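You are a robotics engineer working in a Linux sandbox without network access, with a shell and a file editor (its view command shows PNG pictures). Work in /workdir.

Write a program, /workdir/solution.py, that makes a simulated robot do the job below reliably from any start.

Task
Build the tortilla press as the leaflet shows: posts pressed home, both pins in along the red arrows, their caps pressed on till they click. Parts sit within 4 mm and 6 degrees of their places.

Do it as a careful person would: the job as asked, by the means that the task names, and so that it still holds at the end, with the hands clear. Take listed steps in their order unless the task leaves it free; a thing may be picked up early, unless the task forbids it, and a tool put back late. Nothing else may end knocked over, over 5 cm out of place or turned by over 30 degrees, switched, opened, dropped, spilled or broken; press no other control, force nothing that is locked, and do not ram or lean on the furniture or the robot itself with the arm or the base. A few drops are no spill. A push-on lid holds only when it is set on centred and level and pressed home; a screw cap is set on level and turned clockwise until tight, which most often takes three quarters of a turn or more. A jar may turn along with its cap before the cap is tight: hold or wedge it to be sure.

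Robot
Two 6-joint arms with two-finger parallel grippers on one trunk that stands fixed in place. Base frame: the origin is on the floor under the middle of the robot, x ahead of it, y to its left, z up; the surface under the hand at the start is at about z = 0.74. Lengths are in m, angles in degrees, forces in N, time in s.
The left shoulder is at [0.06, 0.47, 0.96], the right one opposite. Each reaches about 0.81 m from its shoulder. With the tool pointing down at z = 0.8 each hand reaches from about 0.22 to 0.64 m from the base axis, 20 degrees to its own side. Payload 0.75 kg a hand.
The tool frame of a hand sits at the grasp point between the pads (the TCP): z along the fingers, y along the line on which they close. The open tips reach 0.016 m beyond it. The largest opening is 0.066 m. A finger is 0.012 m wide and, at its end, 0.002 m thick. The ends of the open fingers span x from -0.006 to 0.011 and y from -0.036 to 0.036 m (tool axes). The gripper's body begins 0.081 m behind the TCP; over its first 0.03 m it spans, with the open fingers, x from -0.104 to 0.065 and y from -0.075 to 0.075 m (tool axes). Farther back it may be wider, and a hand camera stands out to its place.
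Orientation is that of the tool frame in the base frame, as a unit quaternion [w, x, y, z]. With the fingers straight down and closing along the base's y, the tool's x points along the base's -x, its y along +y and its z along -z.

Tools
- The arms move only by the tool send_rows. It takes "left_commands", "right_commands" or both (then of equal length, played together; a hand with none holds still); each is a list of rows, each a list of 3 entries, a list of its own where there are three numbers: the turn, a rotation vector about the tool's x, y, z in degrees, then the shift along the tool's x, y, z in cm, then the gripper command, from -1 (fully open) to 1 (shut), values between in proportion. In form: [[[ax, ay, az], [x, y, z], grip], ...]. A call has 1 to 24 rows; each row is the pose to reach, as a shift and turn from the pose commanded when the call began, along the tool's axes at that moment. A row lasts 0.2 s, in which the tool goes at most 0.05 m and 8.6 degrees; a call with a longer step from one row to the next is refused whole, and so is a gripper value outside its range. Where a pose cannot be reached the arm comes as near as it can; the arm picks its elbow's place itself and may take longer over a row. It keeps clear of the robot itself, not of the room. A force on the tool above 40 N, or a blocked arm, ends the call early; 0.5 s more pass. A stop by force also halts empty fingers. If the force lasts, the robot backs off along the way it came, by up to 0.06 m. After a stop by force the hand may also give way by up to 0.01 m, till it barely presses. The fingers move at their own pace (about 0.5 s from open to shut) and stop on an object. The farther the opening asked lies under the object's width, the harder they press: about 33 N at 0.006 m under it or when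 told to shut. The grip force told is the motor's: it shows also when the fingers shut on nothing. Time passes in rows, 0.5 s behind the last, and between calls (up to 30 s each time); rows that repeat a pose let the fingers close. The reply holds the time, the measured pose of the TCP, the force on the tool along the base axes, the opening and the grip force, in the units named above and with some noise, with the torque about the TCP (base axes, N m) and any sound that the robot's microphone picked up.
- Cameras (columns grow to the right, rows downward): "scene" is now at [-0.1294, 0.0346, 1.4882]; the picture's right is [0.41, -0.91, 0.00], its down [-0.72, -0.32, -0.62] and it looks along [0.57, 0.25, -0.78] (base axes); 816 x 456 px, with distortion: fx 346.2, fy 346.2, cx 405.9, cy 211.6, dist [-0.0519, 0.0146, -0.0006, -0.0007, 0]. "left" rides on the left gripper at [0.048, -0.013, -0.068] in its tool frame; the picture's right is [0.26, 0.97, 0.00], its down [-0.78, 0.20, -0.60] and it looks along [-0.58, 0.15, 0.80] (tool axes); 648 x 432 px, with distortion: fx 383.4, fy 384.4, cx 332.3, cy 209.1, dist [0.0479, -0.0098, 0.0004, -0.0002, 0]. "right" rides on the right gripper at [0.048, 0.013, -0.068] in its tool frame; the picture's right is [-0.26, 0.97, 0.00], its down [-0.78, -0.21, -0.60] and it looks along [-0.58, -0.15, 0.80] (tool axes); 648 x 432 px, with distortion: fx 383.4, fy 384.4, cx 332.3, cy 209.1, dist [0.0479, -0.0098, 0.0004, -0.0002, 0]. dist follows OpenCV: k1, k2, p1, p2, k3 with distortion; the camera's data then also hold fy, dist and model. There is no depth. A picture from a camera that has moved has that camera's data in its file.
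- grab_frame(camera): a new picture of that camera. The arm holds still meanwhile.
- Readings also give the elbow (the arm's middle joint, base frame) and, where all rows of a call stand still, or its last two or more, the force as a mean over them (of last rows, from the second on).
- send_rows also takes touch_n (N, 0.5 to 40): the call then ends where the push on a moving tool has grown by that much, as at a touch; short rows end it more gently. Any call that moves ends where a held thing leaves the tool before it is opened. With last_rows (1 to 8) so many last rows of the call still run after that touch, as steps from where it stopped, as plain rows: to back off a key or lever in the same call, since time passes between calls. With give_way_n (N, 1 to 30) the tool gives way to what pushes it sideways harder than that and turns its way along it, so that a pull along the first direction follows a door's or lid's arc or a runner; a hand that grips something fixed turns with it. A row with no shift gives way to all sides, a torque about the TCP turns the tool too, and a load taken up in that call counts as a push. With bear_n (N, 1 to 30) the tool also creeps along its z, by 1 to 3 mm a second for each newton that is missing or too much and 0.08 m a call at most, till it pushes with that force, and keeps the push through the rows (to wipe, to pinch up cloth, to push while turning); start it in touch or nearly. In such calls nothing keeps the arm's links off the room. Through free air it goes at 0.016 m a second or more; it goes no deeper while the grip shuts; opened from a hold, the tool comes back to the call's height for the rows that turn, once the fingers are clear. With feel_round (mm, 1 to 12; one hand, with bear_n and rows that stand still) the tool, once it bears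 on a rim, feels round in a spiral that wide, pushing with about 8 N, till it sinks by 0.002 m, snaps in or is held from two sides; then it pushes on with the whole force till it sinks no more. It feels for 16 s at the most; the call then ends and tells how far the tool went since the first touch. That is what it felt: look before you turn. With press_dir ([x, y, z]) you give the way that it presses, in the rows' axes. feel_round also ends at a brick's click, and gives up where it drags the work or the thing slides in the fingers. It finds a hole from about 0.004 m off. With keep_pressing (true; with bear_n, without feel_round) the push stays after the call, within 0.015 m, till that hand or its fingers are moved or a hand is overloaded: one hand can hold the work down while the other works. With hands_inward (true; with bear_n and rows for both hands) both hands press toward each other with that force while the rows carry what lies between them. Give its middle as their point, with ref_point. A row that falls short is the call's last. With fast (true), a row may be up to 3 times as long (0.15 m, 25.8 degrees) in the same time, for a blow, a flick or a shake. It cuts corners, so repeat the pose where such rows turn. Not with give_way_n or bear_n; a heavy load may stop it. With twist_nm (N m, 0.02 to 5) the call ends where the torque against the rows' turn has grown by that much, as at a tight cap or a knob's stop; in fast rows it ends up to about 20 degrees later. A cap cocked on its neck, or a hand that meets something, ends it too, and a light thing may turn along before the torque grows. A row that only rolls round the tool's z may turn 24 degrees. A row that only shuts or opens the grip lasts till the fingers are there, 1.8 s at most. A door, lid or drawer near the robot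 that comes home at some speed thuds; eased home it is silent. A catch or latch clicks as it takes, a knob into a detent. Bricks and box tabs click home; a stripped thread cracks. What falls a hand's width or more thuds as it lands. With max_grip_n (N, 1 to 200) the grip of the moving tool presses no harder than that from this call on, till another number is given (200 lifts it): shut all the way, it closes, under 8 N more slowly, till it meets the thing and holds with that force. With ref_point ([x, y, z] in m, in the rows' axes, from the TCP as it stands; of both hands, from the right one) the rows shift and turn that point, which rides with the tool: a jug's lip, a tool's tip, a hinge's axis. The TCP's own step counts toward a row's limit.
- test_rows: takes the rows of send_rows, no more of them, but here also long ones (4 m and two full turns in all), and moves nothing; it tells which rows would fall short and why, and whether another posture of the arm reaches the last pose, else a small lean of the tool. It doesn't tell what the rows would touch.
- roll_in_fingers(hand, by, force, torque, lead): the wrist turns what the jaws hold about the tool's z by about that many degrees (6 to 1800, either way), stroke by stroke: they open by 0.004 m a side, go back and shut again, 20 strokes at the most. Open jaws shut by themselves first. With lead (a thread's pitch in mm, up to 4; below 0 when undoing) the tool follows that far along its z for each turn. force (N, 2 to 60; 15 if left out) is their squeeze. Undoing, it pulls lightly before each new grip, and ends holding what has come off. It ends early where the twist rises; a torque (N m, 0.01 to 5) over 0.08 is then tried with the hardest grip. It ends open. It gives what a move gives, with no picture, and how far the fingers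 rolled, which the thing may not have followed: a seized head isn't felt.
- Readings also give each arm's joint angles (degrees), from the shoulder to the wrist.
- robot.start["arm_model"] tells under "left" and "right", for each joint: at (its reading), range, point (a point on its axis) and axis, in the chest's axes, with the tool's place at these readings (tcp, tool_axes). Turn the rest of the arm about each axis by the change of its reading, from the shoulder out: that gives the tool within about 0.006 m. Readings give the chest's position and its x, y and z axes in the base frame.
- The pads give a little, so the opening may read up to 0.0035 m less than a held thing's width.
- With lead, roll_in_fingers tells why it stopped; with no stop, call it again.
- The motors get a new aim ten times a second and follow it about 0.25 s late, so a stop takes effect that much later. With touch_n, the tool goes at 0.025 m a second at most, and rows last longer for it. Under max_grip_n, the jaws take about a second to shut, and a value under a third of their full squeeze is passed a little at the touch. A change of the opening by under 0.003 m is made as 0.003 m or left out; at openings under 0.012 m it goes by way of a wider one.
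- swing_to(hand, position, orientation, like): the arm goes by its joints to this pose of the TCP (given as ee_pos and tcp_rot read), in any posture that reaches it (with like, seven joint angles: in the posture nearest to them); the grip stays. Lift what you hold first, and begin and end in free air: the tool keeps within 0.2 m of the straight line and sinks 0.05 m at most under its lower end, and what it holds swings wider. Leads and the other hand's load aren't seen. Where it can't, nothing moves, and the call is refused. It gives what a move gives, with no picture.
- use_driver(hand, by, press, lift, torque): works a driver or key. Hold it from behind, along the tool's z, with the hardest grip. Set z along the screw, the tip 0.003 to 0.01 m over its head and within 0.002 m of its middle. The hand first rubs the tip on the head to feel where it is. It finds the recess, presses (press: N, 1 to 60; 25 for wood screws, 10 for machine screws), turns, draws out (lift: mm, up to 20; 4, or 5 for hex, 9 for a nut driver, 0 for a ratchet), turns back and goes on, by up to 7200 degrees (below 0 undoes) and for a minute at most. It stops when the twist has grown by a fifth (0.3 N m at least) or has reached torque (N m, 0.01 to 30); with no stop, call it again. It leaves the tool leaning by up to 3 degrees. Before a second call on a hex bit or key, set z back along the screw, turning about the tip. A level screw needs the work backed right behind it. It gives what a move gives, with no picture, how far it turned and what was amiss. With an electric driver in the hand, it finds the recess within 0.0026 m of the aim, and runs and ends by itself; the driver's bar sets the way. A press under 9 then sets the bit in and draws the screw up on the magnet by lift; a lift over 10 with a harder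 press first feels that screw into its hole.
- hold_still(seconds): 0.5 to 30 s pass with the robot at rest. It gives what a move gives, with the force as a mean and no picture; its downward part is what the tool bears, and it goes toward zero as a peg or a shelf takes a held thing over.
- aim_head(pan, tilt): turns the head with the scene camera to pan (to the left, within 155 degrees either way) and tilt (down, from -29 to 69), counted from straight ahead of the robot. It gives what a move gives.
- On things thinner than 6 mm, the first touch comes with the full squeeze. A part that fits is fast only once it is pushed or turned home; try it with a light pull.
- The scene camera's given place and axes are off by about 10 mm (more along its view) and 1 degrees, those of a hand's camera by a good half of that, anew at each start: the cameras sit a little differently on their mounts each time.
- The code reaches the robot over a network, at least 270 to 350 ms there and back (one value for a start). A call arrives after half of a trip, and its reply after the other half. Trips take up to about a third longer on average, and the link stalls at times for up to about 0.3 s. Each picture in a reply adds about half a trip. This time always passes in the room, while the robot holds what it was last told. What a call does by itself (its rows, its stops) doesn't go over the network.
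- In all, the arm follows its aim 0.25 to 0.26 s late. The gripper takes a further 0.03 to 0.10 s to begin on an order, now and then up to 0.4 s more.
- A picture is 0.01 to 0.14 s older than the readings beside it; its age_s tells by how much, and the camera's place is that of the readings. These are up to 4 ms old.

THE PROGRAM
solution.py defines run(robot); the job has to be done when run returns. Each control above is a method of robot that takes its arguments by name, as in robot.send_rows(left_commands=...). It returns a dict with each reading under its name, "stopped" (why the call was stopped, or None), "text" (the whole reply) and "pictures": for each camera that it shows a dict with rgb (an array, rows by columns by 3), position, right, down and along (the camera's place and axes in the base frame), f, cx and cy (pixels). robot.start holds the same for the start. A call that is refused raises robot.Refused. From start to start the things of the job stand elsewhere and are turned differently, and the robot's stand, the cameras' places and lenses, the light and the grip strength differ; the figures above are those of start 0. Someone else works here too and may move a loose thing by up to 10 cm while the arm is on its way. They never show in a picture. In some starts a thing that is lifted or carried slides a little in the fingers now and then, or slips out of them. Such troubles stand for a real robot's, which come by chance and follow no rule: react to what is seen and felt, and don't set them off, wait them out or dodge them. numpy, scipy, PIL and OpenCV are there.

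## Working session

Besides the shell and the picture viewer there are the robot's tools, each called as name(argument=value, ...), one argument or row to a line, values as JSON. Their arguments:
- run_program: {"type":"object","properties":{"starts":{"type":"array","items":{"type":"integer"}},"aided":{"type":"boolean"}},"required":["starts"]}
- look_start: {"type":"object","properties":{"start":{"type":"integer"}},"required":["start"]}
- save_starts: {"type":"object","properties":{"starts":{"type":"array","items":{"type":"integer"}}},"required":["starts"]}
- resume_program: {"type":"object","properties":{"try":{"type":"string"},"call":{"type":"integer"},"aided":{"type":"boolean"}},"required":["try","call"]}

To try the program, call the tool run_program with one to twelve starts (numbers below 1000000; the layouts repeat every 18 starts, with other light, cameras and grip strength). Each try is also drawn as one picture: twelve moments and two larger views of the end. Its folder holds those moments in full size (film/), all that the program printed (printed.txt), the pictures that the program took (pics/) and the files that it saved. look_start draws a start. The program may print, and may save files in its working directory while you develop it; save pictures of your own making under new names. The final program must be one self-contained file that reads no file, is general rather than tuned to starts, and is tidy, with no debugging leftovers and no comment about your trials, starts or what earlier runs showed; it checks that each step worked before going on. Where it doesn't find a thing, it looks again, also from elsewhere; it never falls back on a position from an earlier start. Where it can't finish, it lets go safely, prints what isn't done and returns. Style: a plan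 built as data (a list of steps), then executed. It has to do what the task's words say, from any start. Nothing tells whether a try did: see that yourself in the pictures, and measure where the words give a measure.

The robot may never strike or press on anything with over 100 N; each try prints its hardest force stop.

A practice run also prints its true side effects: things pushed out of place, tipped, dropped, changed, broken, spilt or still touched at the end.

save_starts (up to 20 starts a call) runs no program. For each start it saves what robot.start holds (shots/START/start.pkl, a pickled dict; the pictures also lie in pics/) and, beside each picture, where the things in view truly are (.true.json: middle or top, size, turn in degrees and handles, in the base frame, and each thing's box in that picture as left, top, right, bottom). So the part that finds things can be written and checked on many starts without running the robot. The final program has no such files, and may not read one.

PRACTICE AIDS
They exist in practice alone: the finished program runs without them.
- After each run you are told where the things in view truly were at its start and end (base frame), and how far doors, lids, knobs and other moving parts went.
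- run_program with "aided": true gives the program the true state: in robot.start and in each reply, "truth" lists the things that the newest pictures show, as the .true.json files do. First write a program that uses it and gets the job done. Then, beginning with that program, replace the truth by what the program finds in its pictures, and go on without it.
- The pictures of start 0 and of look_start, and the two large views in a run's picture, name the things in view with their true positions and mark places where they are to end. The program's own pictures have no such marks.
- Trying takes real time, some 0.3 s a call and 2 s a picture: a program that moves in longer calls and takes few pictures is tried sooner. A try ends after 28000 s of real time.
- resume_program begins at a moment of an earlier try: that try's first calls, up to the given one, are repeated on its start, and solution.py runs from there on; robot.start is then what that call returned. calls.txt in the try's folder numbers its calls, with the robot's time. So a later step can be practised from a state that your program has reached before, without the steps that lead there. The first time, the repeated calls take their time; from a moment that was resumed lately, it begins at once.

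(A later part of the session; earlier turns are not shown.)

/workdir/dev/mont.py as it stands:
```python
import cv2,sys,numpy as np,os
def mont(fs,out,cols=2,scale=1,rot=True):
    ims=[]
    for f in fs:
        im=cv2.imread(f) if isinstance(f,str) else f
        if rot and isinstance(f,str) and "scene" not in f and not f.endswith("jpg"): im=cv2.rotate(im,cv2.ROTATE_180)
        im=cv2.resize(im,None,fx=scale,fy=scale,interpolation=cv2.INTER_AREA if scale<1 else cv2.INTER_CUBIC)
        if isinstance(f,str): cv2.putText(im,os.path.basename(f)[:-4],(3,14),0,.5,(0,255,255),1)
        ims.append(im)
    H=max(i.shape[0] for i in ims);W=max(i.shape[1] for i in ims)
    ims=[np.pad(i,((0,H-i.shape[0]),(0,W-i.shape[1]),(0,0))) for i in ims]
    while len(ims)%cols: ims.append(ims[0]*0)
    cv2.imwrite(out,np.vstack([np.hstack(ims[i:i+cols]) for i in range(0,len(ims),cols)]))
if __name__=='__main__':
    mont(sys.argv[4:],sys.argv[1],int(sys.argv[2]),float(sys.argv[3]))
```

```bash
cd /workdir && W=150 dev/lg 011_start40 124 166 'zzz|unseen|route|settle|> |take_view' | head -60
```

```text
#126 left base: True seen 257 sh 0.99 su 0 [0.1 0.1 -0. 0. -0.1 -0.] err [0.7 -3. -0.]
#126 right base: False seen 60 sh 0.19 su 0 [-0.1 -0. 0.1 -0. 0. -0.] err [0.7 -3. -0.]
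#126 left short post 1: True seen 109 sh 0.95 su 0 [0.1 0.2 0. 0. 0.1 0.1] err [0.6 -4.1 0.]
#126 left short post 2: True seen 133 sh 0.91 su 1 [-0. -0.4 -0.1 -0.1 0.2 0.2] err [0.3 -5.1 -0.5]
#126 right short post 2: True seen 225 sh 0.77 su 0 [0. -0. -0. 0. -0.2 0.2] err [0.3 -5.1 -0.5]
#126 < inspect out 24.4 aside 1.2 deg 0.3 [-0.8 0.8 24.4 0.1 0.2 0.1] 
#132 < advance (0.011 0.5) met 5.2 out 18.1 aside 1.3 deg 0.5 [-1. 0.7 18.1 -0.1 0.4 -0.] right p [501.8 -108.2 831.2] F [-4.3, -3.3, 5.2] op 0.0352 
#134 left base: True seen 256 sh 0.98 su 1 [-0.3 0.2 -0.2 -0. -0.1 0.] err [0.8 -2.7 -0.]
#134 right base: True seen 116 sh 0.65 su 11 [-11.1 -6.5 0.6 0.3 0.4 8.6] err [-4.9 9.5 -0.]
#134 left short post 1: False seen 69 sh 0.39 su 1 [2.4 1.6 0.1 -0. 0. -1.2] err [-10.1 26.8 0.1]
#134 right short post 1: False seen 30 sh 0.01 su 0 [-0.1 -0.1 -0. -0. -0. 0.1] err [-10.1 26.8 0.1]
#134 left short post 2: True seen 112 sh 0.92 su 1 [0.5 -0.2 0.1 -0.1 -1.4 0.1] err [1.3 -5.7 -1.1]
#134 right short post 2: True seen 231 sh 0.77 su 1 [0.1 -0.1 0.1 -0.3 -0.4 -0.2] err [1.3 -5.6 -1.]
#134 < inspect out 17.9 aside 31.6 deg 9.7 [31.3 0. 17.9 -0.3 -0.9 -9.6] 
#138 left base: True seen 396 sh 0.93 su 11 [13.6 4.5 0.9 -0.1 -0.1 -9.6] err [0.8 -3. 0.]
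#138 right base: False seen 63 sh 0.25 su 1 [0.5 0.1 -0.3 -0.1 -0.2 -0.] err [0.8 -3. 0.]
#138 left short post 1: True seen 90 sh 0.93 su 0 [-0. 0.1 -0.1 0.1 0.1 0.1] err [0.7 -4.2 0.]
#138 left short post 2: True seen 155 sh 0.91 su 1 [-0.4 -0.7 0. -0.4 -0.1 -0.3] err [0.5 -5.8 -1.]
#138 right short post 2: True seen 228 sh 0.74 su 1 [0.2 -0. -0.1 0.2 -0.3 -0.1] err [0.5 -5.9 -1.]
#138 < inspect out 22.9 aside 1.4 deg 1.4 [-0.1 1.6 22.9 -0.6 -1.2 -0.3] 
#144 < advance (0.011 0.5) met 4.5 out 18.5 aside 2.7 deg 0.7 [-2.3 0.9 18.5 0.1 0.7 0.] right p [502.3 -107.6 831.4] F [-1.0, -3.8, 4.5] op 0.0352 
#146 left base: True seen 286 sh 1.00 su 1 [0.2 -0. 0.4 -0.1 0.1 0.] err [1.2 -3.4 0.]
#146 right base: True seen 104 sh 0.67 su 7 [-6.5 -6.3 0.2 0.3 0.2 7.8] err [-4.8 3.9 0.]
#146 left short post 1: False seen 74 sh 0.23 su 3 [-2.9 -3. -0.1 0.1 -0. 1.8] err [-9.3 19.5 0.1]
#146 right short post 1: False seen 33 sh 0.00 su 0 [0. 0. 0. -0. -0. -0.] err [-9.3 19.5 0.1]
#146 left short post 2: True seen 162 sh 0.93 su 3 [0.8 -0.1 0.6 -0.5 -1.5 -0.1] err [0.8 -5.1 -0.4]
#146 right short post 2: True seen 229 sh 0.73 su 1 [0.1 -0.1 -0.2 -0.1 -0.4 -0.] err [0.8 -5.2 -0.5]
#146 < inspect out 18.4 aside 24.3 deg 8.7 [23.9 1.6 18.4 -0.3 -0.8 -8.6] 
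#149 left base: False seen 309 sh 0.80 su 52 [8.7 4.8 0.2 -0. 0.1 -8.4] err [-4.6 4.8 0.]
#149 right base: True seen 55 sh 1.00 su 3 [-1.1 -0.1 0.5 0.2 0.3 0.4] err [-4.7 6.7 0.]
#149 left short post 1: False seen 74 sh 0.25 su 2 [-2.4 -2.3 -0.1 0. -0. 1.6] err [-9.7 23.6 0.1]
#149 right short post 1: False seen 37 sh 0.02 su 0 [-0.5 -0.7 -0. -0. -0. 0.4] err [-9.7 23.6 0.1]
#149 left short post 2: True seen 165 sh 0.92 su 1 [0. -0.3 0.4 -0.2 -0. -0.] err [1.1 -6.3 -0.6]
#149 right short post 2: True seen 227 sh 0.73 su 1 [0.3 -0.2 -0.3 0.2 -0.2 -0.] err [1. -6.4 -0.8]
#149 < inspect out 23.2 aside 28.8 deg 9.5 [28.4 1. 23.2 -0.4 -1. -9.4] 
#153 left base: True seen 378 sh 0.94 su 9 [11.5 4.8 0.2 0. -0.1 -9.2] err [1.1 -3.6 0.]
#153 right base: True seen 66 sh 0.91 su 12 [-13.4 -0.6 0.8 0.2 0.3 8.6] err [1.9 10.6 0.]
#153 left short post 1: False seen 75 sh 0.24 su 6 [8.7 -0. 0.1 0. 0.1 -1.5] err [-3.1 27.5 0.1]
#153 left short post 2: True seen 173 sh 0.89 su 1 [-0.2 -0.2 0.6 -0.1 -0.1 -0.] err [0.7 -5.6 -1.1]
#153 right short post 2: True seen 232 sh 0.76 su 1 [-0.2 0.1 0.1 0. -0.3 -0.] err [0.7 -5.6 -1.]
#153 < inspect out 23.9 aside 7.4 deg 0.3 [4.8 -5.7 23.9 0.2 -0.2 -0.1] 
#161 left base: True seen 376 sh 0.94 su 10 [14.8 -2.2 0.1 0. -0.1 -9.2] err [0.9 -3.2 0.]
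#161 right base: True seen 52 sh 1.00 su 10 [-11.5 0. 0.5 0.2 0.2 8.5] err [1.9 9.1 0.]
#161 left short post 1: False seen 76 sh 0.26 su 5 [6.9 0.8 0.1 -0. 0.1 -1.4] err [-2.9 25.3 0.1]
#161 left short post 2: True seen 168 sh 0.82 su 1 [-0.5 0. 0.5 -0. -0. -0.1] err [1.1 -6. -1.2]
#161 right short post 2: True seen 232 sh 0.74 su 1 [-0.1 0. -0. -0. -0.4 -0.1] err [1.2 -6. -1.2]
#161 < inspect out 23.7 aside 1.6 deg 0.2 [-0.4 1.5 23.7 0.2 0. 0.] 
#164 < advance (0.011 0.5) met 2.7 out 18.2 aside 0.8 deg 0.8 [0.4 0.8 18.2 -0. 0.7 -0.4] right p [508.1 -79.3 830.9] F [-0.4, -1.2, 2.7] op 0.0352 
#166 left base: True seen 383 sh 0.94 su 9 [13.3 -2. 0. -0. -0.1 -9.] err [0.8 -3.4 0.]
#166 right base: True seen 66 sh 0.63 su 10 [-0.5 -0.2 1. 0.7 0.5 0.2] err [0.6 -3.3 0.]
#166 left short post 1: True seen 91 sh 0.93 su 0 [0.1 0.1 -0.1 0.1 0. -0.1] err [0.5 -4.5 0.1]
#166 left short post 2: True seen 126 sh 0.89 su 2 [0.4 -0.1 1.2 0.1 -0.5 0.] err [1.4 -6.7 -2.4]
#166 right short post 2: True seen 233 sh 0.74 su 2 [0. -0.1 -0.6 -0.1 -0.5 -0.1] err [1.5 -6.8 -2.8]
#166 < inspect out 17.1 aside 30.5 deg 8.5 [-30. 5.2 17.1 -0. 0.2 8.5] 
```

```bash
cd /workdir && python3 dev/mont.py /tmp/a.png 2 0.9 runs/011_start40/v0125.jpg runs/011_start40/v0126.jpg runs/011_start40/v0134.jpg runs/011_start40/v0149.jpg; cat src/d_see.py | sed -n 95,286p
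```

```text
        step = (picture.project(move(T, rows[index, :3] + 0.01 * rows[index, 3:6])) - uv) * 100
        length = norm(step, axis=1)
        if pick is None:
            keep = (points[:, 2] > 0.012) & (uv > -margin).all(1) & (uv < picture.size + margin).all(1)
            keep &= np.diff(np.floor(np.cumsum(np.minimum(length, pitch)) / pitch + 1e-6), prepend=0) > 0
            keep[keep] = ~blocked(points[keep], solids_at(shape.solids, T))
            keep[keep] = ~blocked(points[keep], screens, -0.0005)
            index, points, uv, step, length = index[keep], points[keep], uv[keep], step[keep], length[keep]
        rows = rows[index]
        self.index, self.uv, self.kind, self.stuff = index, uv, rows[:, 12].astype(int), rows[:, 13].astype(int)
        self.rim = rim[index] & (self.kind < OPENING)
        self.length, self.scale = np.maximum(length, pitch), picture.focal[0] / np.maximum(1000 * points[:, 2], 12)
        outward = np.where((self.kind >= OPENING)[:, None], rows[:, 9:12], rows[:, 6:9] + rows[:, 9:12])
        normal = unit(step[:, ::-1] * (1, -1))
        away = picture.project(move(T, rows[:, :3] + 1e-5 * outward)) - uv
        self.normal = normal * np.where(np.sum(normal * away, 1) < 0, -1, 1)[:, None]
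        steps = [np.broadcast_to(e, rows[:, :3].shape) for e in np.eye(3)] + [np.cross(e, rows[:, :3]) for e in np.eye(3)]
        self.jacobian = np.stack([(picture.project(move(T, rows[:, :3] + 1e-6 * s)) - uv) * 1e6 for s in steps], -1)
        self.across = np.einsum('nk,nkj->nj', self.normal, self.jacobian)
        self.behind = 2 * move(T, rows[:, :3] + 0.001 * unit(outward))
        # An outline may look a little wide or narrow; that of a steel shaft, which mirrors what is round it, much more so.
        steel, along = self.stuff == STEEL, rows[:, 0] / SHAFT
        self.swelling = self.scale[:, None] * np.c_[0.15 * (self.rim & ~steel), 0.5 * steel * along, 0.5 * steel * (1 - along)]

    def tell(self, sure, miss=0.0, size=np.zeros(3)):
        """The information that the points give on the pose, whatever the swelling, and which way their offsets pull.

        Close up, the shape's own errors count for more than the pixels."""
        w = sure * np.minimum(self.length, 12) / (3 + self.scale ** 3 * np.where(self.stuff == STEEL, 1.5, 0.4))
        J = np.c_[self.across, self.swelling]
        info, pull = J.T @ (J * w[:, None]), J.T @ (w * miss)
        by_size = info[:6, 6:] @ inv(info[6:, 6:] + np.eye(3))
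        return info[:6, :6] - by_size @ info[6:, :6], pull[:6] - by_size @ (pull[6:] - size)


# Hues (red over blue, green over both) of each material, counted from the table's, with their spread.
HUES = np.array([[0.92, 0.03], [0.78, 0.05], [0.66, -0.07], [1.25, -0.35], [0.25, 0], [0.27, 0]], np.float32)
SPREAD = np.array([[0.33, 0.13], [0.33, 0.13], [0.30, 0.13], [0.50, 0.25], [0.35, 0.15], [0.28, 0.15]], np.float32)


def likeness(tones, stuff):
    d = np.sum(((tones[..., 1:] - HUES[stuff]) / SPREAD[stuff]) ** 2, -1)
    return 1 / (1 + (d / 2) ** 2)


def evidence(inner, outer, edges):
    """How much the tones on the two sides look like each edge: 0 to 1."""
    d = outer - inner
    light = np.where(edges.kind == OPENING, np.maximum(d[..., 0], 0), np.where(edges.kind == MARK, 0, d[..., 0]))
    hue = np.where(edges.kind == OPENING, 0, np.where(edges.kind == MARK, 3 * np.maximum(d[..., 2], 0) ** 2,
                                                      d[..., 1] ** 2 + 2 * d[..., 2] ** 2))
    contrast = light * light + 2 * hue
    own = np.where((edges.kind == OPENING)[:, None], outer, inner)
    return contrast / (contrast + 0.08) * (0.15 + 0.85 * likeness(own, edges.stuff))


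UNSEEN = 0.35


def agreement(picture, edges, uv, reach):
    """Evidence for each edge point when it lies at uv, looked for within the reach in pixels."""
    tones = picture.map(max(0.5, reach / 2)).reshape(-1, 3)
    a, seen_a = picture.index(uv - reach * edges.normal)
    b, seen_b = picture.index(uv + reach * edges.normal)
    return np.where(seen_a & seen_b, evidence(tones[a], tones[b], edges), UNSEEN)


def root(cov):
    w, v = np.linalg.eigh(cov)
    return v * np.sqrt(np.maximum(w, 1e-16))


def search(picture, shape, T, cov, screens, rng):
    """Annealed search within the given uncertainty; returns a few likely poses."""
    L = root(cov)
    edges = Edges(picture, shape, T, screens)
    if len(edges.uv) < 6:
        edges = Edges(picture, shape, T, screens, 60)
    if len(edges.uv) < 6:
        return [T]
    spread = float(np.sqrt(np.mean(np.sum((edges.jacobian @ L) ** 2, (1, 2)))))
    if spread < 1.0:
        return [T]
    extent = float(np.sqrt(np.sum(np.var(edges.uv, 0))))
    stages = [r for r in (10, 6, 3.5, 2) if r <= max(2, min(1.2 * spread, extent / 5))]
    z = np.zeros((1, 6))
    for stage, reach in enumerate(stages):
        edges = Edges(picture, shape, T @ twist(L @ z[0]), screens, 2 * spread if stage == 0 else 30)
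        if len(edges.uv) > 170:
            edges = Edges(picture, shape, T @ twist(L @ z[0]), screens, pick=np.sort(rng.choice(
                edges.index, 170, False, unit_sum(np.where(edges.kind >= OPENING, 2.5, 1.0)))))
        if len(edges.uv) < 6:
            break
        across = edges.across @ L
        stride = root(inv(across.T @ across / len(across) / reach ** 2 + 2 * np.eye(6)))
        points = shape.rows[edges.index, :3]

        def merit(z):
            uv = picture.project(move(T @ twist(z @ L.T), points).astype(np.float32))
            worth = min(len(points), 100) * 0.9
            return worth * agreement(picture, edges, uv, reach).mean(1) - 0.5 * np.sum(z * z, 1)

        if stage == 0:
            count = int(np.clip(150 * (spread / reach) ** 2, 150, 2500))
            z = np.vstack([z, 1.15 * rng.standard_normal((count, 6))])
        score = merit(z)
        keep = 10 if stage == 0 else 4
        chosen = []
        for i in np.argsort(-score)[:300]:
            if all(np.sqrt(np.mean((across @ (z[i] - z[j])) ** 2)) > 0.7 * reach for j in chosen):
                chosen.append(i)
                if len(chosen) == keep:
                    break
        z, score = z[chosen], score[chosen]
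        for scale in (1.0, 0.7, 0.5, 0.4, 0.3):
            tries = z[:, None] + scale * rng.standard_normal((len(z), 24, 6)) @ stride.T * 0.6
            scores = merit(tries.reshape(-1, 6)).reshape(len(z), -1)
            weights = np.exp(np.minimum(scores - scores.max(1, keepdims=True), 0) / 1.5)
            mean = np.einsum('ct,ctj->cj', weights / weights.sum(1, keepdims=True), tries)
            tries = np.concatenate([tries, mean[:, None], z[:, None]], 1)
            scores = np.c_[scores, merit(mean), score]
            z, score = tries[np.arange(len(z)), scores.argmax(1)], scores.max(1)
        order = np.argsort(-score)
        z, score = z[order], score[order]
    return [T @ twist(L @ v) for v in z[:2]]


def unit_sum(w):
    return w / w.sum()


def measure(picture, edges, reach):
    """Offset of the nearest fitting edge along each point's normal, its evidence, and whether it is in view."""
    offsets = np.arange(-reach - 2, reach + 2.01, 0.5)
    tangent = edges.normal[:, ::-1] * (1, -1)
    line = edges.uv[:, None] + offsets[:, None] * edges.normal[:, None]
    rgb = 0
    for side in (-1.5, 0, 1.5):
        at = (line + side * tangent[:, None]).astype(np.float32)
        rgb = rgb + cv2.remap(picture.rgb, at[..., 0], at[..., 1], cv2.INTER_LINEAR, borderMode=cv2.BORDER_REPLICATE) / 3
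    rgb = cv2.GaussianBlur(rgb, (5, 1), 1.0)
    tones = picture.tones(rgb).transpose(1, 0, 2)
    strength = evidence(tones[:-8], tones[8:], edges).T
    slope = norm(rgb[:, 5:-3] - rgb[:, 3:-5], axis=2)
    offsets = offsets[4:-4]
    peak = np.zeros(slope.shape, bool)
    peak[:, 1:-1] = (slope[:, 1:-1] >= slope[:, :-2]) & (slope[:, 1:-1] > slope[:, 2:])
    worth = peak * strength * np.sqrt(slope / (slope.max(1, keepdims=True) + 1e-6)) * np.exp(-0.5 * (offsets / (0.7 * reach)) ** 2)
    i, k = np.arange(len(slope)), np.clip(worth.argmax(1), 1, len(offsets) - 2)
    a, b, c = slope[i, k - 1], slope[i, k], slope[i, k + 1]
    found = offsets[k] + 0.5 * np.clip(0.5 * (a - c) / np.minimum(a - 2 * b + c, -1e-6), -0.5, 0.5)
    seen = picture.index(edges.uv - 2 * edges.normal)[1] & picture.index(edges.uv + 2 * edges.normal)[1]
    return found, strength[i, k] * peak[i, k] * seen, seen


class Fit:
    """A shape's pose in a picture, refined on its edges, with what the picture tells about it."""

    def __init__(self, picture, shape, T, prior, cov, screens):
        self.T, self.info, self.pull = T, np.zeros((6, 6)), np.zeros(6)
        self.seen, self.support, self.share, self.merit = 0, 0.0, 0.0, -np.inf
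        precision, size = np.eye(9), np.zeros(3)
        precision[:6, :6] = inv(cov + 1e-13 * np.eye(6))
        for reach, soft in ((4, 2.0), (3, 1.2), (2.5, 0.8), (2.5, 0.7)):
            edges = Edges(picture, shape, self.T, screens)
            if len(edges.uv) < 6:
                return
            edges.uv += (edges.swelling @ size)[:, None] * edges.normal
            found, strength, seen = measure(picture, edges, reach)
            J, off = np.c_[edges.across, edges.swelling], np.r_[twist_of(inv(prior) @ self.T), size]
            miss, slack = found, np.hypot(1, 0.2 * edges.scale)
            for _ in range(4):
                sure = np.clip(1.6 * strength - 0.25, 0, 1) / (1 + (miss / soft / slack) ** 2) ** 2
                w = sure * np.minimum(edges.length, 12) / 3 / slack ** 2
                step = np.linalg.solve(J.T @ (J * w[:, None]) + precision, J.T @ (w * found) - precision @ off)
                miss = found - J @ step
            self.T, size = self.T @ twist(step[:6]), size + step[6:]
        self.info, self.pull = edges.tell(sure, miss, size)
        good = np.clip(2.5 * strength - 0.25, 0, 1) / (1 + (miss / 1.3 / slack) ** 4)
        plain = edges.rim & ~blocked(edges.behind, solids_at(shape.solids, self.T))
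        count = seen * np.where(plain | (edges.kind >= OPENING), 1, 0.4) * edges.length / 3
        self.edges, self.good = edges, good
        self.seen, self.support = float(count.sum()), float(count @ good)
        self.share = self.support / max(self.seen, 1)
        off = twist_of(inv(prior) @ self.T)
        self.surprise = float(off @ precision[:6, :6] @ off)
        self.merit = 0.6 * (self.support - 0.4 * self.seen) - 0.5 * (self.surprise + size @ size)


def locate(picture, shape, T, cov, screens, rng):
    return max((Fit(picture, shape, start, T, cov, screens) for start in search(picture, shape, T, cov, screens, rng)),
               key=lambda fit: fit.merit)[ WARN:0@0.011] global loadsave.cpp:275 findDecoder imread_('runs/011_start40/v0125.jpg'): can't open/read file: check file path/integrity
Traceback (most recent call last):
  File "/workdir/dev/mont.py", line 15, in <module>
    mont(sys.argv[4:],sys.argv[1],int(sys.argv[2]),float(sys.argv[3]))
    ~~~~^^^^^^^^^^^^^^^^^^^^^^^^^^^^^^^^^^^^^^^^^^^^^^^^^^^^^^^^^^^^^^
  File "/workdir/dev/mont.py", line 7, in mont
    im=cv2.resize(im,None,fx=scale,fy=scale,interpolation=cv2.INTER_AREA if scale<1 else cv2.INTER_CUBIC)
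cv2.error: OpenCV(4.12.0) /io/opencv/modules/imgproc/src/resize.cpp:4208: error: (-215:Assertion failed) !ssize.empty() in function 'resize'
```

View /tmp/a.png

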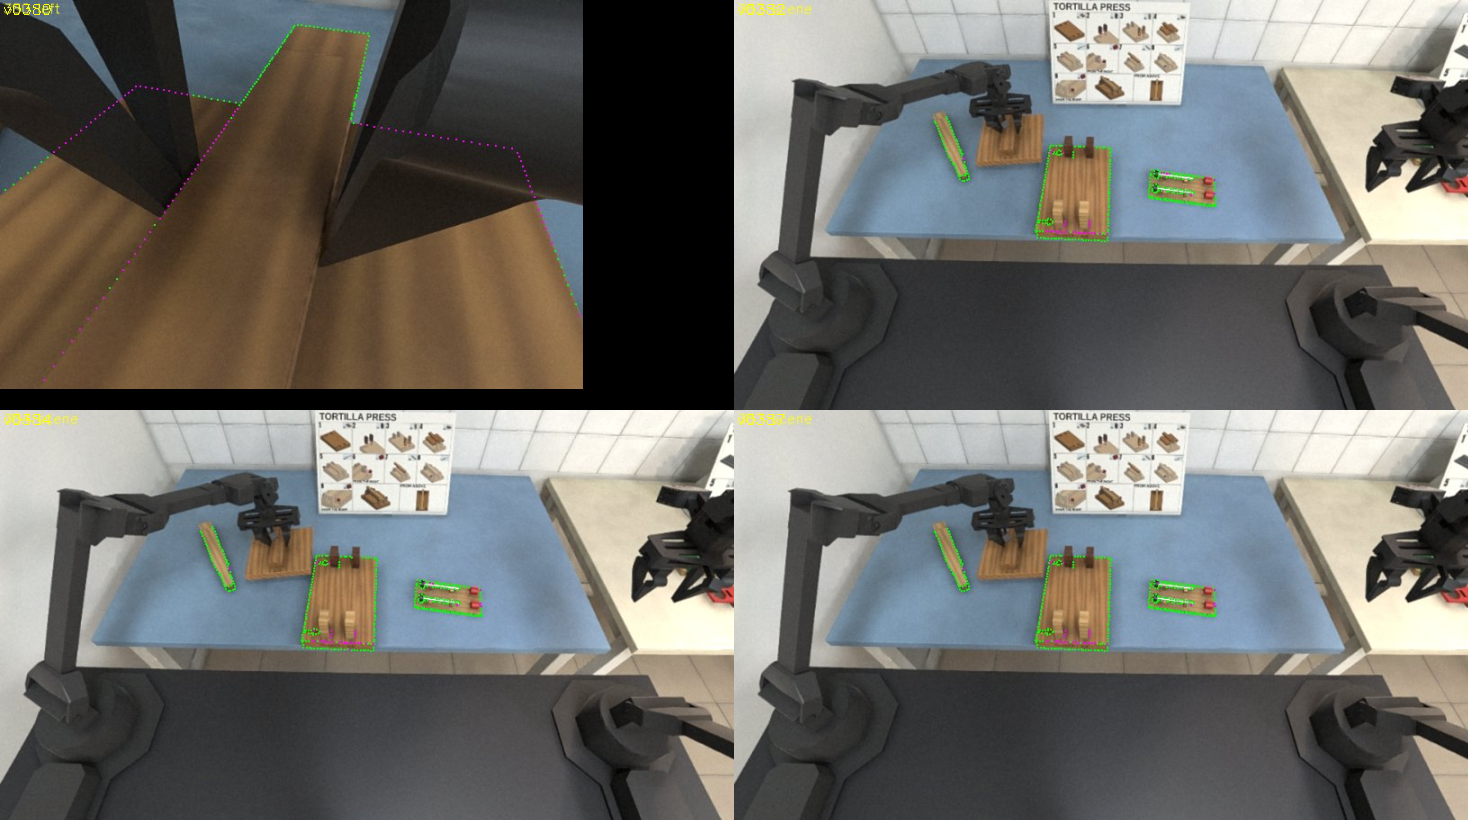

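```bash
cd /workdir; ls; wc -l src/*; cat build.sh; ls runs | tail -15
```

```text
build.sh
dev
pics
runs
shots
solution.py
src
start0
   109 src/a_geo.py
   192 src/b_shapes.py
   125 src/c_arms.py
   286 src/d_see.py
   128 src/e_find.py
   129 src/f_world.py
   272 src/g_rig.py
   284 src/h_look.py
   276 src/i_plan.py
   358 src/j_handle.py
   338 src/k_build.py
    66 src/l_job.py
  2563 total
#!/bin/bash
# usage: build.sh [extra dev files...]
cd /workdir
cat src/[a-z]_*.py | grep -v -E '^from [a-z]_[a-z]+ import \*$' > /tmp/sol.py
for f in "$@"; do echo >> /tmp/sol.py; cat $f >> /tmp/sol.py; done
cp /tmp/sol.py solution.py; python3 -c "import ast;ast.parse(open('/workdir/solution.py').read())" && wc -l solution.py
010_start23
010_start27
010_start31
011_start36
011_start37
011_start38
011_start40
011_start41
011_start42
011_start43
011_start44
011_start45
011_start46
011_start47
011_start49
```

```bash
cd /workdir; cat src/h_look.py
```

```text
from g_rig import *

# ---------------------------------------------------------------- looking

KIT = {'base': 'base', 'plate': 'plate', 'lever': 'lever', 'rest': 'rest',
       **{name: kind for name, (kind, _) in ON_REST.items()},
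       **{f'{kind} {i}': kind for kind in ('tall post', 'short post') for i in (1, 2)}}
LEAFLET = Shape().loft([ring(x, 0.2, -0.215, 0.215, z) for x, z in ((-0.012, 0), (0.115, 0.275))], STEEL, 0.03).done()
FLAT = ('base', 'rest')
PAD = np.array([0.0047, 0, 0.009])


def in_fingers(T, mm, degrees):
    """Covariance, in its own axes, of a thing at T in the tool's frame that may have slid between the pads."""
    A = adjoint(inv(T) @ pose(None, PAD))
    return A @ spread(mm * np.array([1, 0.15, 1]), degrees * np.array([0.2, 1, 0.2])) @ A.T


class Looker(Rig):
    """Keeps track of where things are."""

    def __init__(self, robot):
        super().__init__(robot)
        self.tables, self.table = {}, None
        for side, arm in self.arms.items():
            picture = Picture(robot.start['pictures'][side])
            self.tables[side], arm.mount = picture.table, inv(tool_at(side, self.world.q[side])) @ picture.told
        self.start_afresh()

    def start_afresh(self):
        """Forgets all but where the hand cameras sit, which the fingertips in their first pictures tell."""
        readings, self.world = self.world.q, World()
        world = self.world
        world.q = readings
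        world.put('scene camera', np.eye(4), spread(np.array([7, 7, 12]), 0.8), 'head')
        for side, arm in self.arms.items():
            camera = side + ' camera'
            world.put(camera, arm.mount, spread(np.array([4, 4, 6]), 0.4), side)
            fit = locate(Picture(self.robot.start['pictures'][side]), finger_shape(self.robot.start[side + '_opening']),
                         inv(arm.mount), world.doubt(side, camera), (), self.rng)
            if fit.share > 0.5:
                world.learn(side, camera, fit.T, fit.info, fit.pull, spread(0.1, 0.1))

    def snap(self, camera):
        picture = Picture(self.call('grab_frame', camera=camera)['pictures'][camera], self.tables.get(camera))
        self.tables[camera], picture.camera = picture.table, camera + ' camera'
        if camera == 'scene':
            self.world.head = picture.told
        else:
            self.world.read(camera, pinned(camera, self.world.q[camera], picture.told @ inv(self.arms[camera].mount), 0.03))
            self.mask_fingers(picture, camera)
        return picture

    def mask_fingers(self, picture, side):
        for corners in hand(self.arms[side].opening).corners[:6]:
            picture.paint(picture.hidden, move(self.world.at(side, side + ' camera'), corners), 1)
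        return picture

    def in_view(self, camera, but):
        """All that could stand in a camera's way, in its frame."""
        view, own = inv(self.world.at(camera)), camera.split()[0]
        bodies = self.bodies([*but, own])
        held = self.world.held(own)
        if held and held not in but:
            bodies.append((self.world.at(held), self.world.shape(held)))
        return [(view @ T, shape) for T, shape in bodies]

    def screens(self, camera, *but):
        return [solid for T, shape in self.in_view(camera, but) for solid in solids_at(shape.solids, T)]

    def may_have_moved(self, name):
        """How far a thing may have got since it was last seen, short of being taken away."""
        world = self.world
        if name in world.slack:
            return world.slack[name]
        if world.parent[name] in SIDES:
            return in_fingers(world.local[name], 6, 12)
        tipping = float(name not in FLAT)
        return level(world.at(name), 6, 4, tipping, tipping, world.shape(name).middle)

    def spot(self, picture, name):
        """Looks for a thing about where it should be: True if it is there, False if not, None if out of view."""
        world, camera, moved = self.world, picture.camera, self.may_have_moved(name)
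        T, cov = world.at(name, camera), world.doubt(name, camera) + spread(0.4, 0.3)
        fit = picture.fits[name] = locate(picture, world.shape(name), T, cov, self.screens(camera, name), self.rng)
        if fit.seen < 14:
            return None
        if (fit.share < 0.8 or fit.surprise > 15) and moved.any():
            whole, screens = world.whole(name, KIT[name]), self.screens(camera, name, *world.riders(name))
            stayed = Fit(picture, whole, fit.T, T, cov, screens) if world.riders(name) else fit
            other = locate(picture, whole, T, cov + moved, screens, self.rng)
            convincing = other.merit > stayed.merit + 3 + 0.07 * other.seen * (stayed.share > 0.55)
            if convincing and other.share > 0.64 and other.seen > 24 and other.surprise < 40:
                fit = picture.fits[name] = other
                world.loosen(name, moved)
        if fit.share < 0.55 or fit.surprise > 40:
            return False
        world.learn(name, camera, fit.T, fit.info, fit.pull, EDGE_NOISE)
        return True

    def look(self, camera, *names):
        picture = self.snap(camera)
        return {name: self.spot(picture, name) for name in names}

    # -- finding

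    def explained(self, picture, but):
        """The material that each pixel should show, going by all that is known."""
        canvas = np.full(picture.hidden.shape, BLUE, np.uint8)
        for T, shape in sorted(self.in_view(picture.camera, but), key=lambda body: -norm(move(body[0], body[1].middle))):
            for corners, stuff in zip(shape.corners, shape.stuffs):
                picture.paint(canvas, move(T, corners), stuff if shape in SHAPES.values() else UNKNOWN, 2)
            for corners in shape.marks:
                picture.paint(canvas, move(T, corners), UNKNOWN, 1)
        return np.where(picture.hidden > 0, UNKNOWN, canvas)

    def surfaces(self, raised, but):
        """Where a part may lie, as pairs of a height and a mask on the map."""
        (x0, y0), (x1, y1) = self.table
        surfaces = [(TABLE, (MAP_X > x0 - 0.08) & (MAP_X < x1) & (MAP_Y > y0) & (MAP_Y < y1))]
        for name, top in (('base', DECK), ('plate', 0.02), ('rest', 0.004)):
            if raised and name in self.world.kind and name != but:
                T, size = self.world.at(name), self.world.shape(name).corners[0].max(0)
                on = move(inv(T), np.stack([MAP_X, MAP_Y, 0 * MAP_X], -1))
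                surfaces.append((T[2, 3] + top, (abs(on[..., :2]) < size[:2] + 0.03).all(-1)))
        return [surface for surface in surfaces if surface[1].any()]

    def find(self, picture, name, thorough=False):
        """Searches a whole picture for a part, lying the usual way on the table or, if thorough, in any way."""
        world, camera, kind = self.world, picture.camera, KIT[name]
        shape, view, riders = world.whole(name, kind), inv(world.at(camera)), world.riders(name)
        before = world.at(name) if name in world.slots else None
        explained, doubt = self.explained(picture, [name, *riders]), np.sqrt(np.diag(world.doubt(camera)))
        tipping = thorough and name not in FLAT
        seen = [sighting for height, allowed in self.surfaces(tipping, name) for rest in RESTS[kind][:None if thorough else 1]
                for sighting in sightings(picture, view, explained, allowed, kind, rest, height)]
        if thorough and before is not None:
            seen.append((0.5, before))
        if thorough and 'rest' in world.kind:
            seen += [(0.7, world.at('rest') @ T) for other, T in ON_REST.values() if other == kind
                     and all(gap(world.at(n), world.at('rest') @ T)[0] > 0.01 for n in world.kind if n != name)]
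        screens, best, best_merit = self.screens(camera, name, *riders), None, -np.inf
        for score, T in sorted(seen, key=lambda sighting: -sighting[0])[:24]:
            cov = level(T, 5, 5 if shape.radius > 0.02 else 12, 1 + 1000 * doubt[2], 0.5 + np.degrees(doubt[3]) + 3 * tipping, shape.middle)
            fit = locate(picture, shape, view @ T, cov, screens, self.rng)
            merit = fit.merit + score * min(fit.seen, 150) * 0.6
            if before is not None and shape.radius > 0.1:
                merit -= gap(before, T)[1] / 10
            if fit.share > 0.6 and fit.seen > min(330 * shape.radius, 24) and merit > best_merit:
                best, best_merit = (fit, T, cov), merit
        if best:
            fit, T, cov = best
            world.put(name, T, level(T, 30, 20, 0.5 + 1.5 * tipping, 0.15 + 3 * tipping, shape.middle), None, kind)
            world.learn(name, camera, fit.T, fit.info + inv(4 * cov), fit.pull, EDGE_NOISE)
            picture.fits[name] = fit
        return bool(best)

    def map_room(self, picture):
        view = inv(self.world.at('scene camera'))
        self.table = (_, y0), (x1, y1) = table_top(picture, view)
        foot = leaflet_foot(picture, view, self.table)
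        y0, y1 = min(y0, -0.62), max(y1, 0.555)
        walls = [(0, x1, y1 + 0.01, y1 + 0.2), (0, x1, y0 - 0.2, y0), (x1, x1 + 0.2, y0, y1)]
        self.fixtures = [(np.eye(4), TRUNK)] + [(foot, LEAFLET)] * (foot is not None)
        self.fixtures += [(np.eye(4), Shape().loft([ring(*wall, z) for z in (TABLE, 1.4)], BLACK, 0.2).done()) for wall in walls]

    def find_kit(self, picture):
        """Searches the scene picture for all parts that aren't known yet."""
        for name in KIT:
            if name in self.world.kind:
                continue
            if name in ON_REST:
                if 'rest' in self.world.kind:
                    self.world.put(name, ON_REST[name][1], spread(np.array([2, 0.5, 0.4]), 0.5), 'rest', KIT[name])
            else:
                self.find(picture, name)

    def take_stock(self):
        """Checks in a scene picture that the loose things are where they were, and searches for those that aren't."""
        world = self.world
        self.park()
        picture = self.snap('scene')
        for name in KIT:
            if name not in world.kind or world.parent[name] in (None, 'rest') and self.spot(picture, name) is False:
                found = name not in ON_REST and self.find(picture, name) or self.find(picture, name, True)
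                if name == 'base' and not found:
                    self.seek(name)

    def find_missing(self):
        for name in KIT:
            if name not in self.world.kind:
                self.take_stock()
            if name not in self.world.kind:
                self.seek(name)

    def seek(self, name):
        """Searches for a part with the hand cameras, all over the table."""
        world, (x0, _) = self.world, self.table[0]
        points = [np.array([x, y, TABLE]) for x in (x0 + 0.03, x0 + 0.28, x0 + 0.45) for y in (-0.1, 0.1, -0.36, 0.36)]
        last = world.at(name)[:3, 3] if name in world.slots else np.array([0.1, 0, TABLE])
        for point in sorted(points, key=lambda point: norm(point - last)):
            side = 'left' if point[1] > 0 else 'right'
            self.park(OTHER[side])
            q = self.viewpoints(side, point, (0.3, 0.36), 140)
            if len(q) and not world.held(side):
                self.set_grip(side, WIDEST)
                self.go(side, q[0])
                picture = self.snap(side)
                if name not in ON_REST and self.find(picture, name) or self.find(picture, name, True):
                    return
        raise Trouble(f'the {KIT[name]} is nowhere to be seen')

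    # -- where to look from

    def viewpoints(self, side, point, distances, lowest=105, keep_off=()):
        """Postures in which the hand's camera looks at a point, the easier ones first."""
        world, rng, n = self.world, self.rng, 2000
        eye = pose(None, point) @ Rz(rng.uniform(-180, 180, n)) @ Ry(rng.uniform(lowest, 180, n)) @ Rz(rng.uniform(-180, 180, n))
        T = eye @ shift(z=-rng.choice(distances, n)) @ Rx(rng.uniform(-12, 3, n)) @ inv(world.local[side + ' camera'])
        q = np.vstack([joints_for(side, T, flip) for flip in (1, -1)])
        read = q - world.offsets[side]
        q = q[((read > LOWEST + 4) & (read < HIGHEST - 4)).all(1) & (abs(q[:, 4]) > 12)]
        q = q[np.argsort(norm((q - world.joints(side)) * SWEEP, axis=1) + rng.uniform(0, 0.8, len(q)))[:300]]
        return q[clearance(self.moving(side, q), self.bodies([side]) + list(keep_off)) > 0.032] if len(q) else q

    def take_view(self, side, point, groups, distances=(0.15, 0.2, 0.26), keep_off=(), known=spread(4, 3)):
        """Brings the hand's camera to where it adds most to what is known of how groups of things lie near a point."""
        world, camera = self.world, side + ' camera'
        postures = self.viewpoints(side, point, distances, keep_off=keep_off)[:24 * len(groups)]
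        lens = self.mask_fingers(Picture(self.robot.start['pictures'][side]), side)
        screens = {name: solids_at(self.screens(camera, name), world.at(camera)) for group in groups for name in group}

        def doubt(q):
            view, noise = inv(tool_at(side, q) @ world.local[camera]), 0
            for group in groups:
                info = inv(spread(10, 8))
                for name in group:
                    T = world.at(name)
                    edges = Edges(lens, world.shape(name), view @ T, solids_at(screens[name], view), pitch=6)
                    seen, A = lens.index(edges.uv)[1], adjoint(inv(T) @ pose(None, point))
                    info = info + A.T @ edges.tell(0.4 * seen * (seen.sum() > 10))[0] @ A
                noise = noise + inv(info)
            cov = inv(inv(known) + inv(noise))
            return np.sqrt(np.trace(cov[:3, :3]) + 0.05 ** 2 * np.trace(cov[3:, 3:])) * (1 + 0.25 * norm((q - world.joints(side)) * SWEEP))

        for q in sorted(postures, key=doubt)[:3]:
            try:
                self.go(side, q)
                return True
            except NoWay:
                continue
        return False

    # -- the first look

    def survey(self):
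        """Finds the kit and learns from it how the cameras sit and how far off the arms' readings are."""
        self.park()
        self.call('aim_head', pan=0, tilt=53)
        self.start_afresh()
        world, first = self.world, self.snap('scene')
        self.map_room(first)
        self.find_kit(first)
        if 'base' not in world.kind:
            raise Trouble('the base is not in view')
        big = [name for name in world.kind if name not in ON_REST]
        before = {name: world.at(name, 'scene camera') for name in big}
        for side in SIDES:
            for offset in ((-0.13, 0, 0.03), (0.1, 0, 0.03), (-0.08, -SIDES[side] * 0.2, 0)):
                if self.take_view(side, world.at('base')[:3, 3] + offset, [['base']], (0.25, 0.3)):
                    if self.look(side, *big)['base'] is False:
                        raise Trouble('the base is not where it was')
            self.park(side)
        last = self.snap('scene')
        for name, T in before.items():
            a, b = (locate(picture, SHAPES[KIT[name]], T, level(world.at(name), 2, 2, 0.1, 0.1), self.screens('scene camera', name), self.rng)
                    for picture in (first, last))
            if b.share < a.share - 0.25 or gap(a.T, b.T)[0] > 0.003:
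                raise Trouble(f'the {KIT[name]} was moved while the cameras were being lined up on it')
        self.map_room(last)
        for name in KIT:
            if name not in world.kind:
                self.seek(name)
                self.find_kit(last)
```

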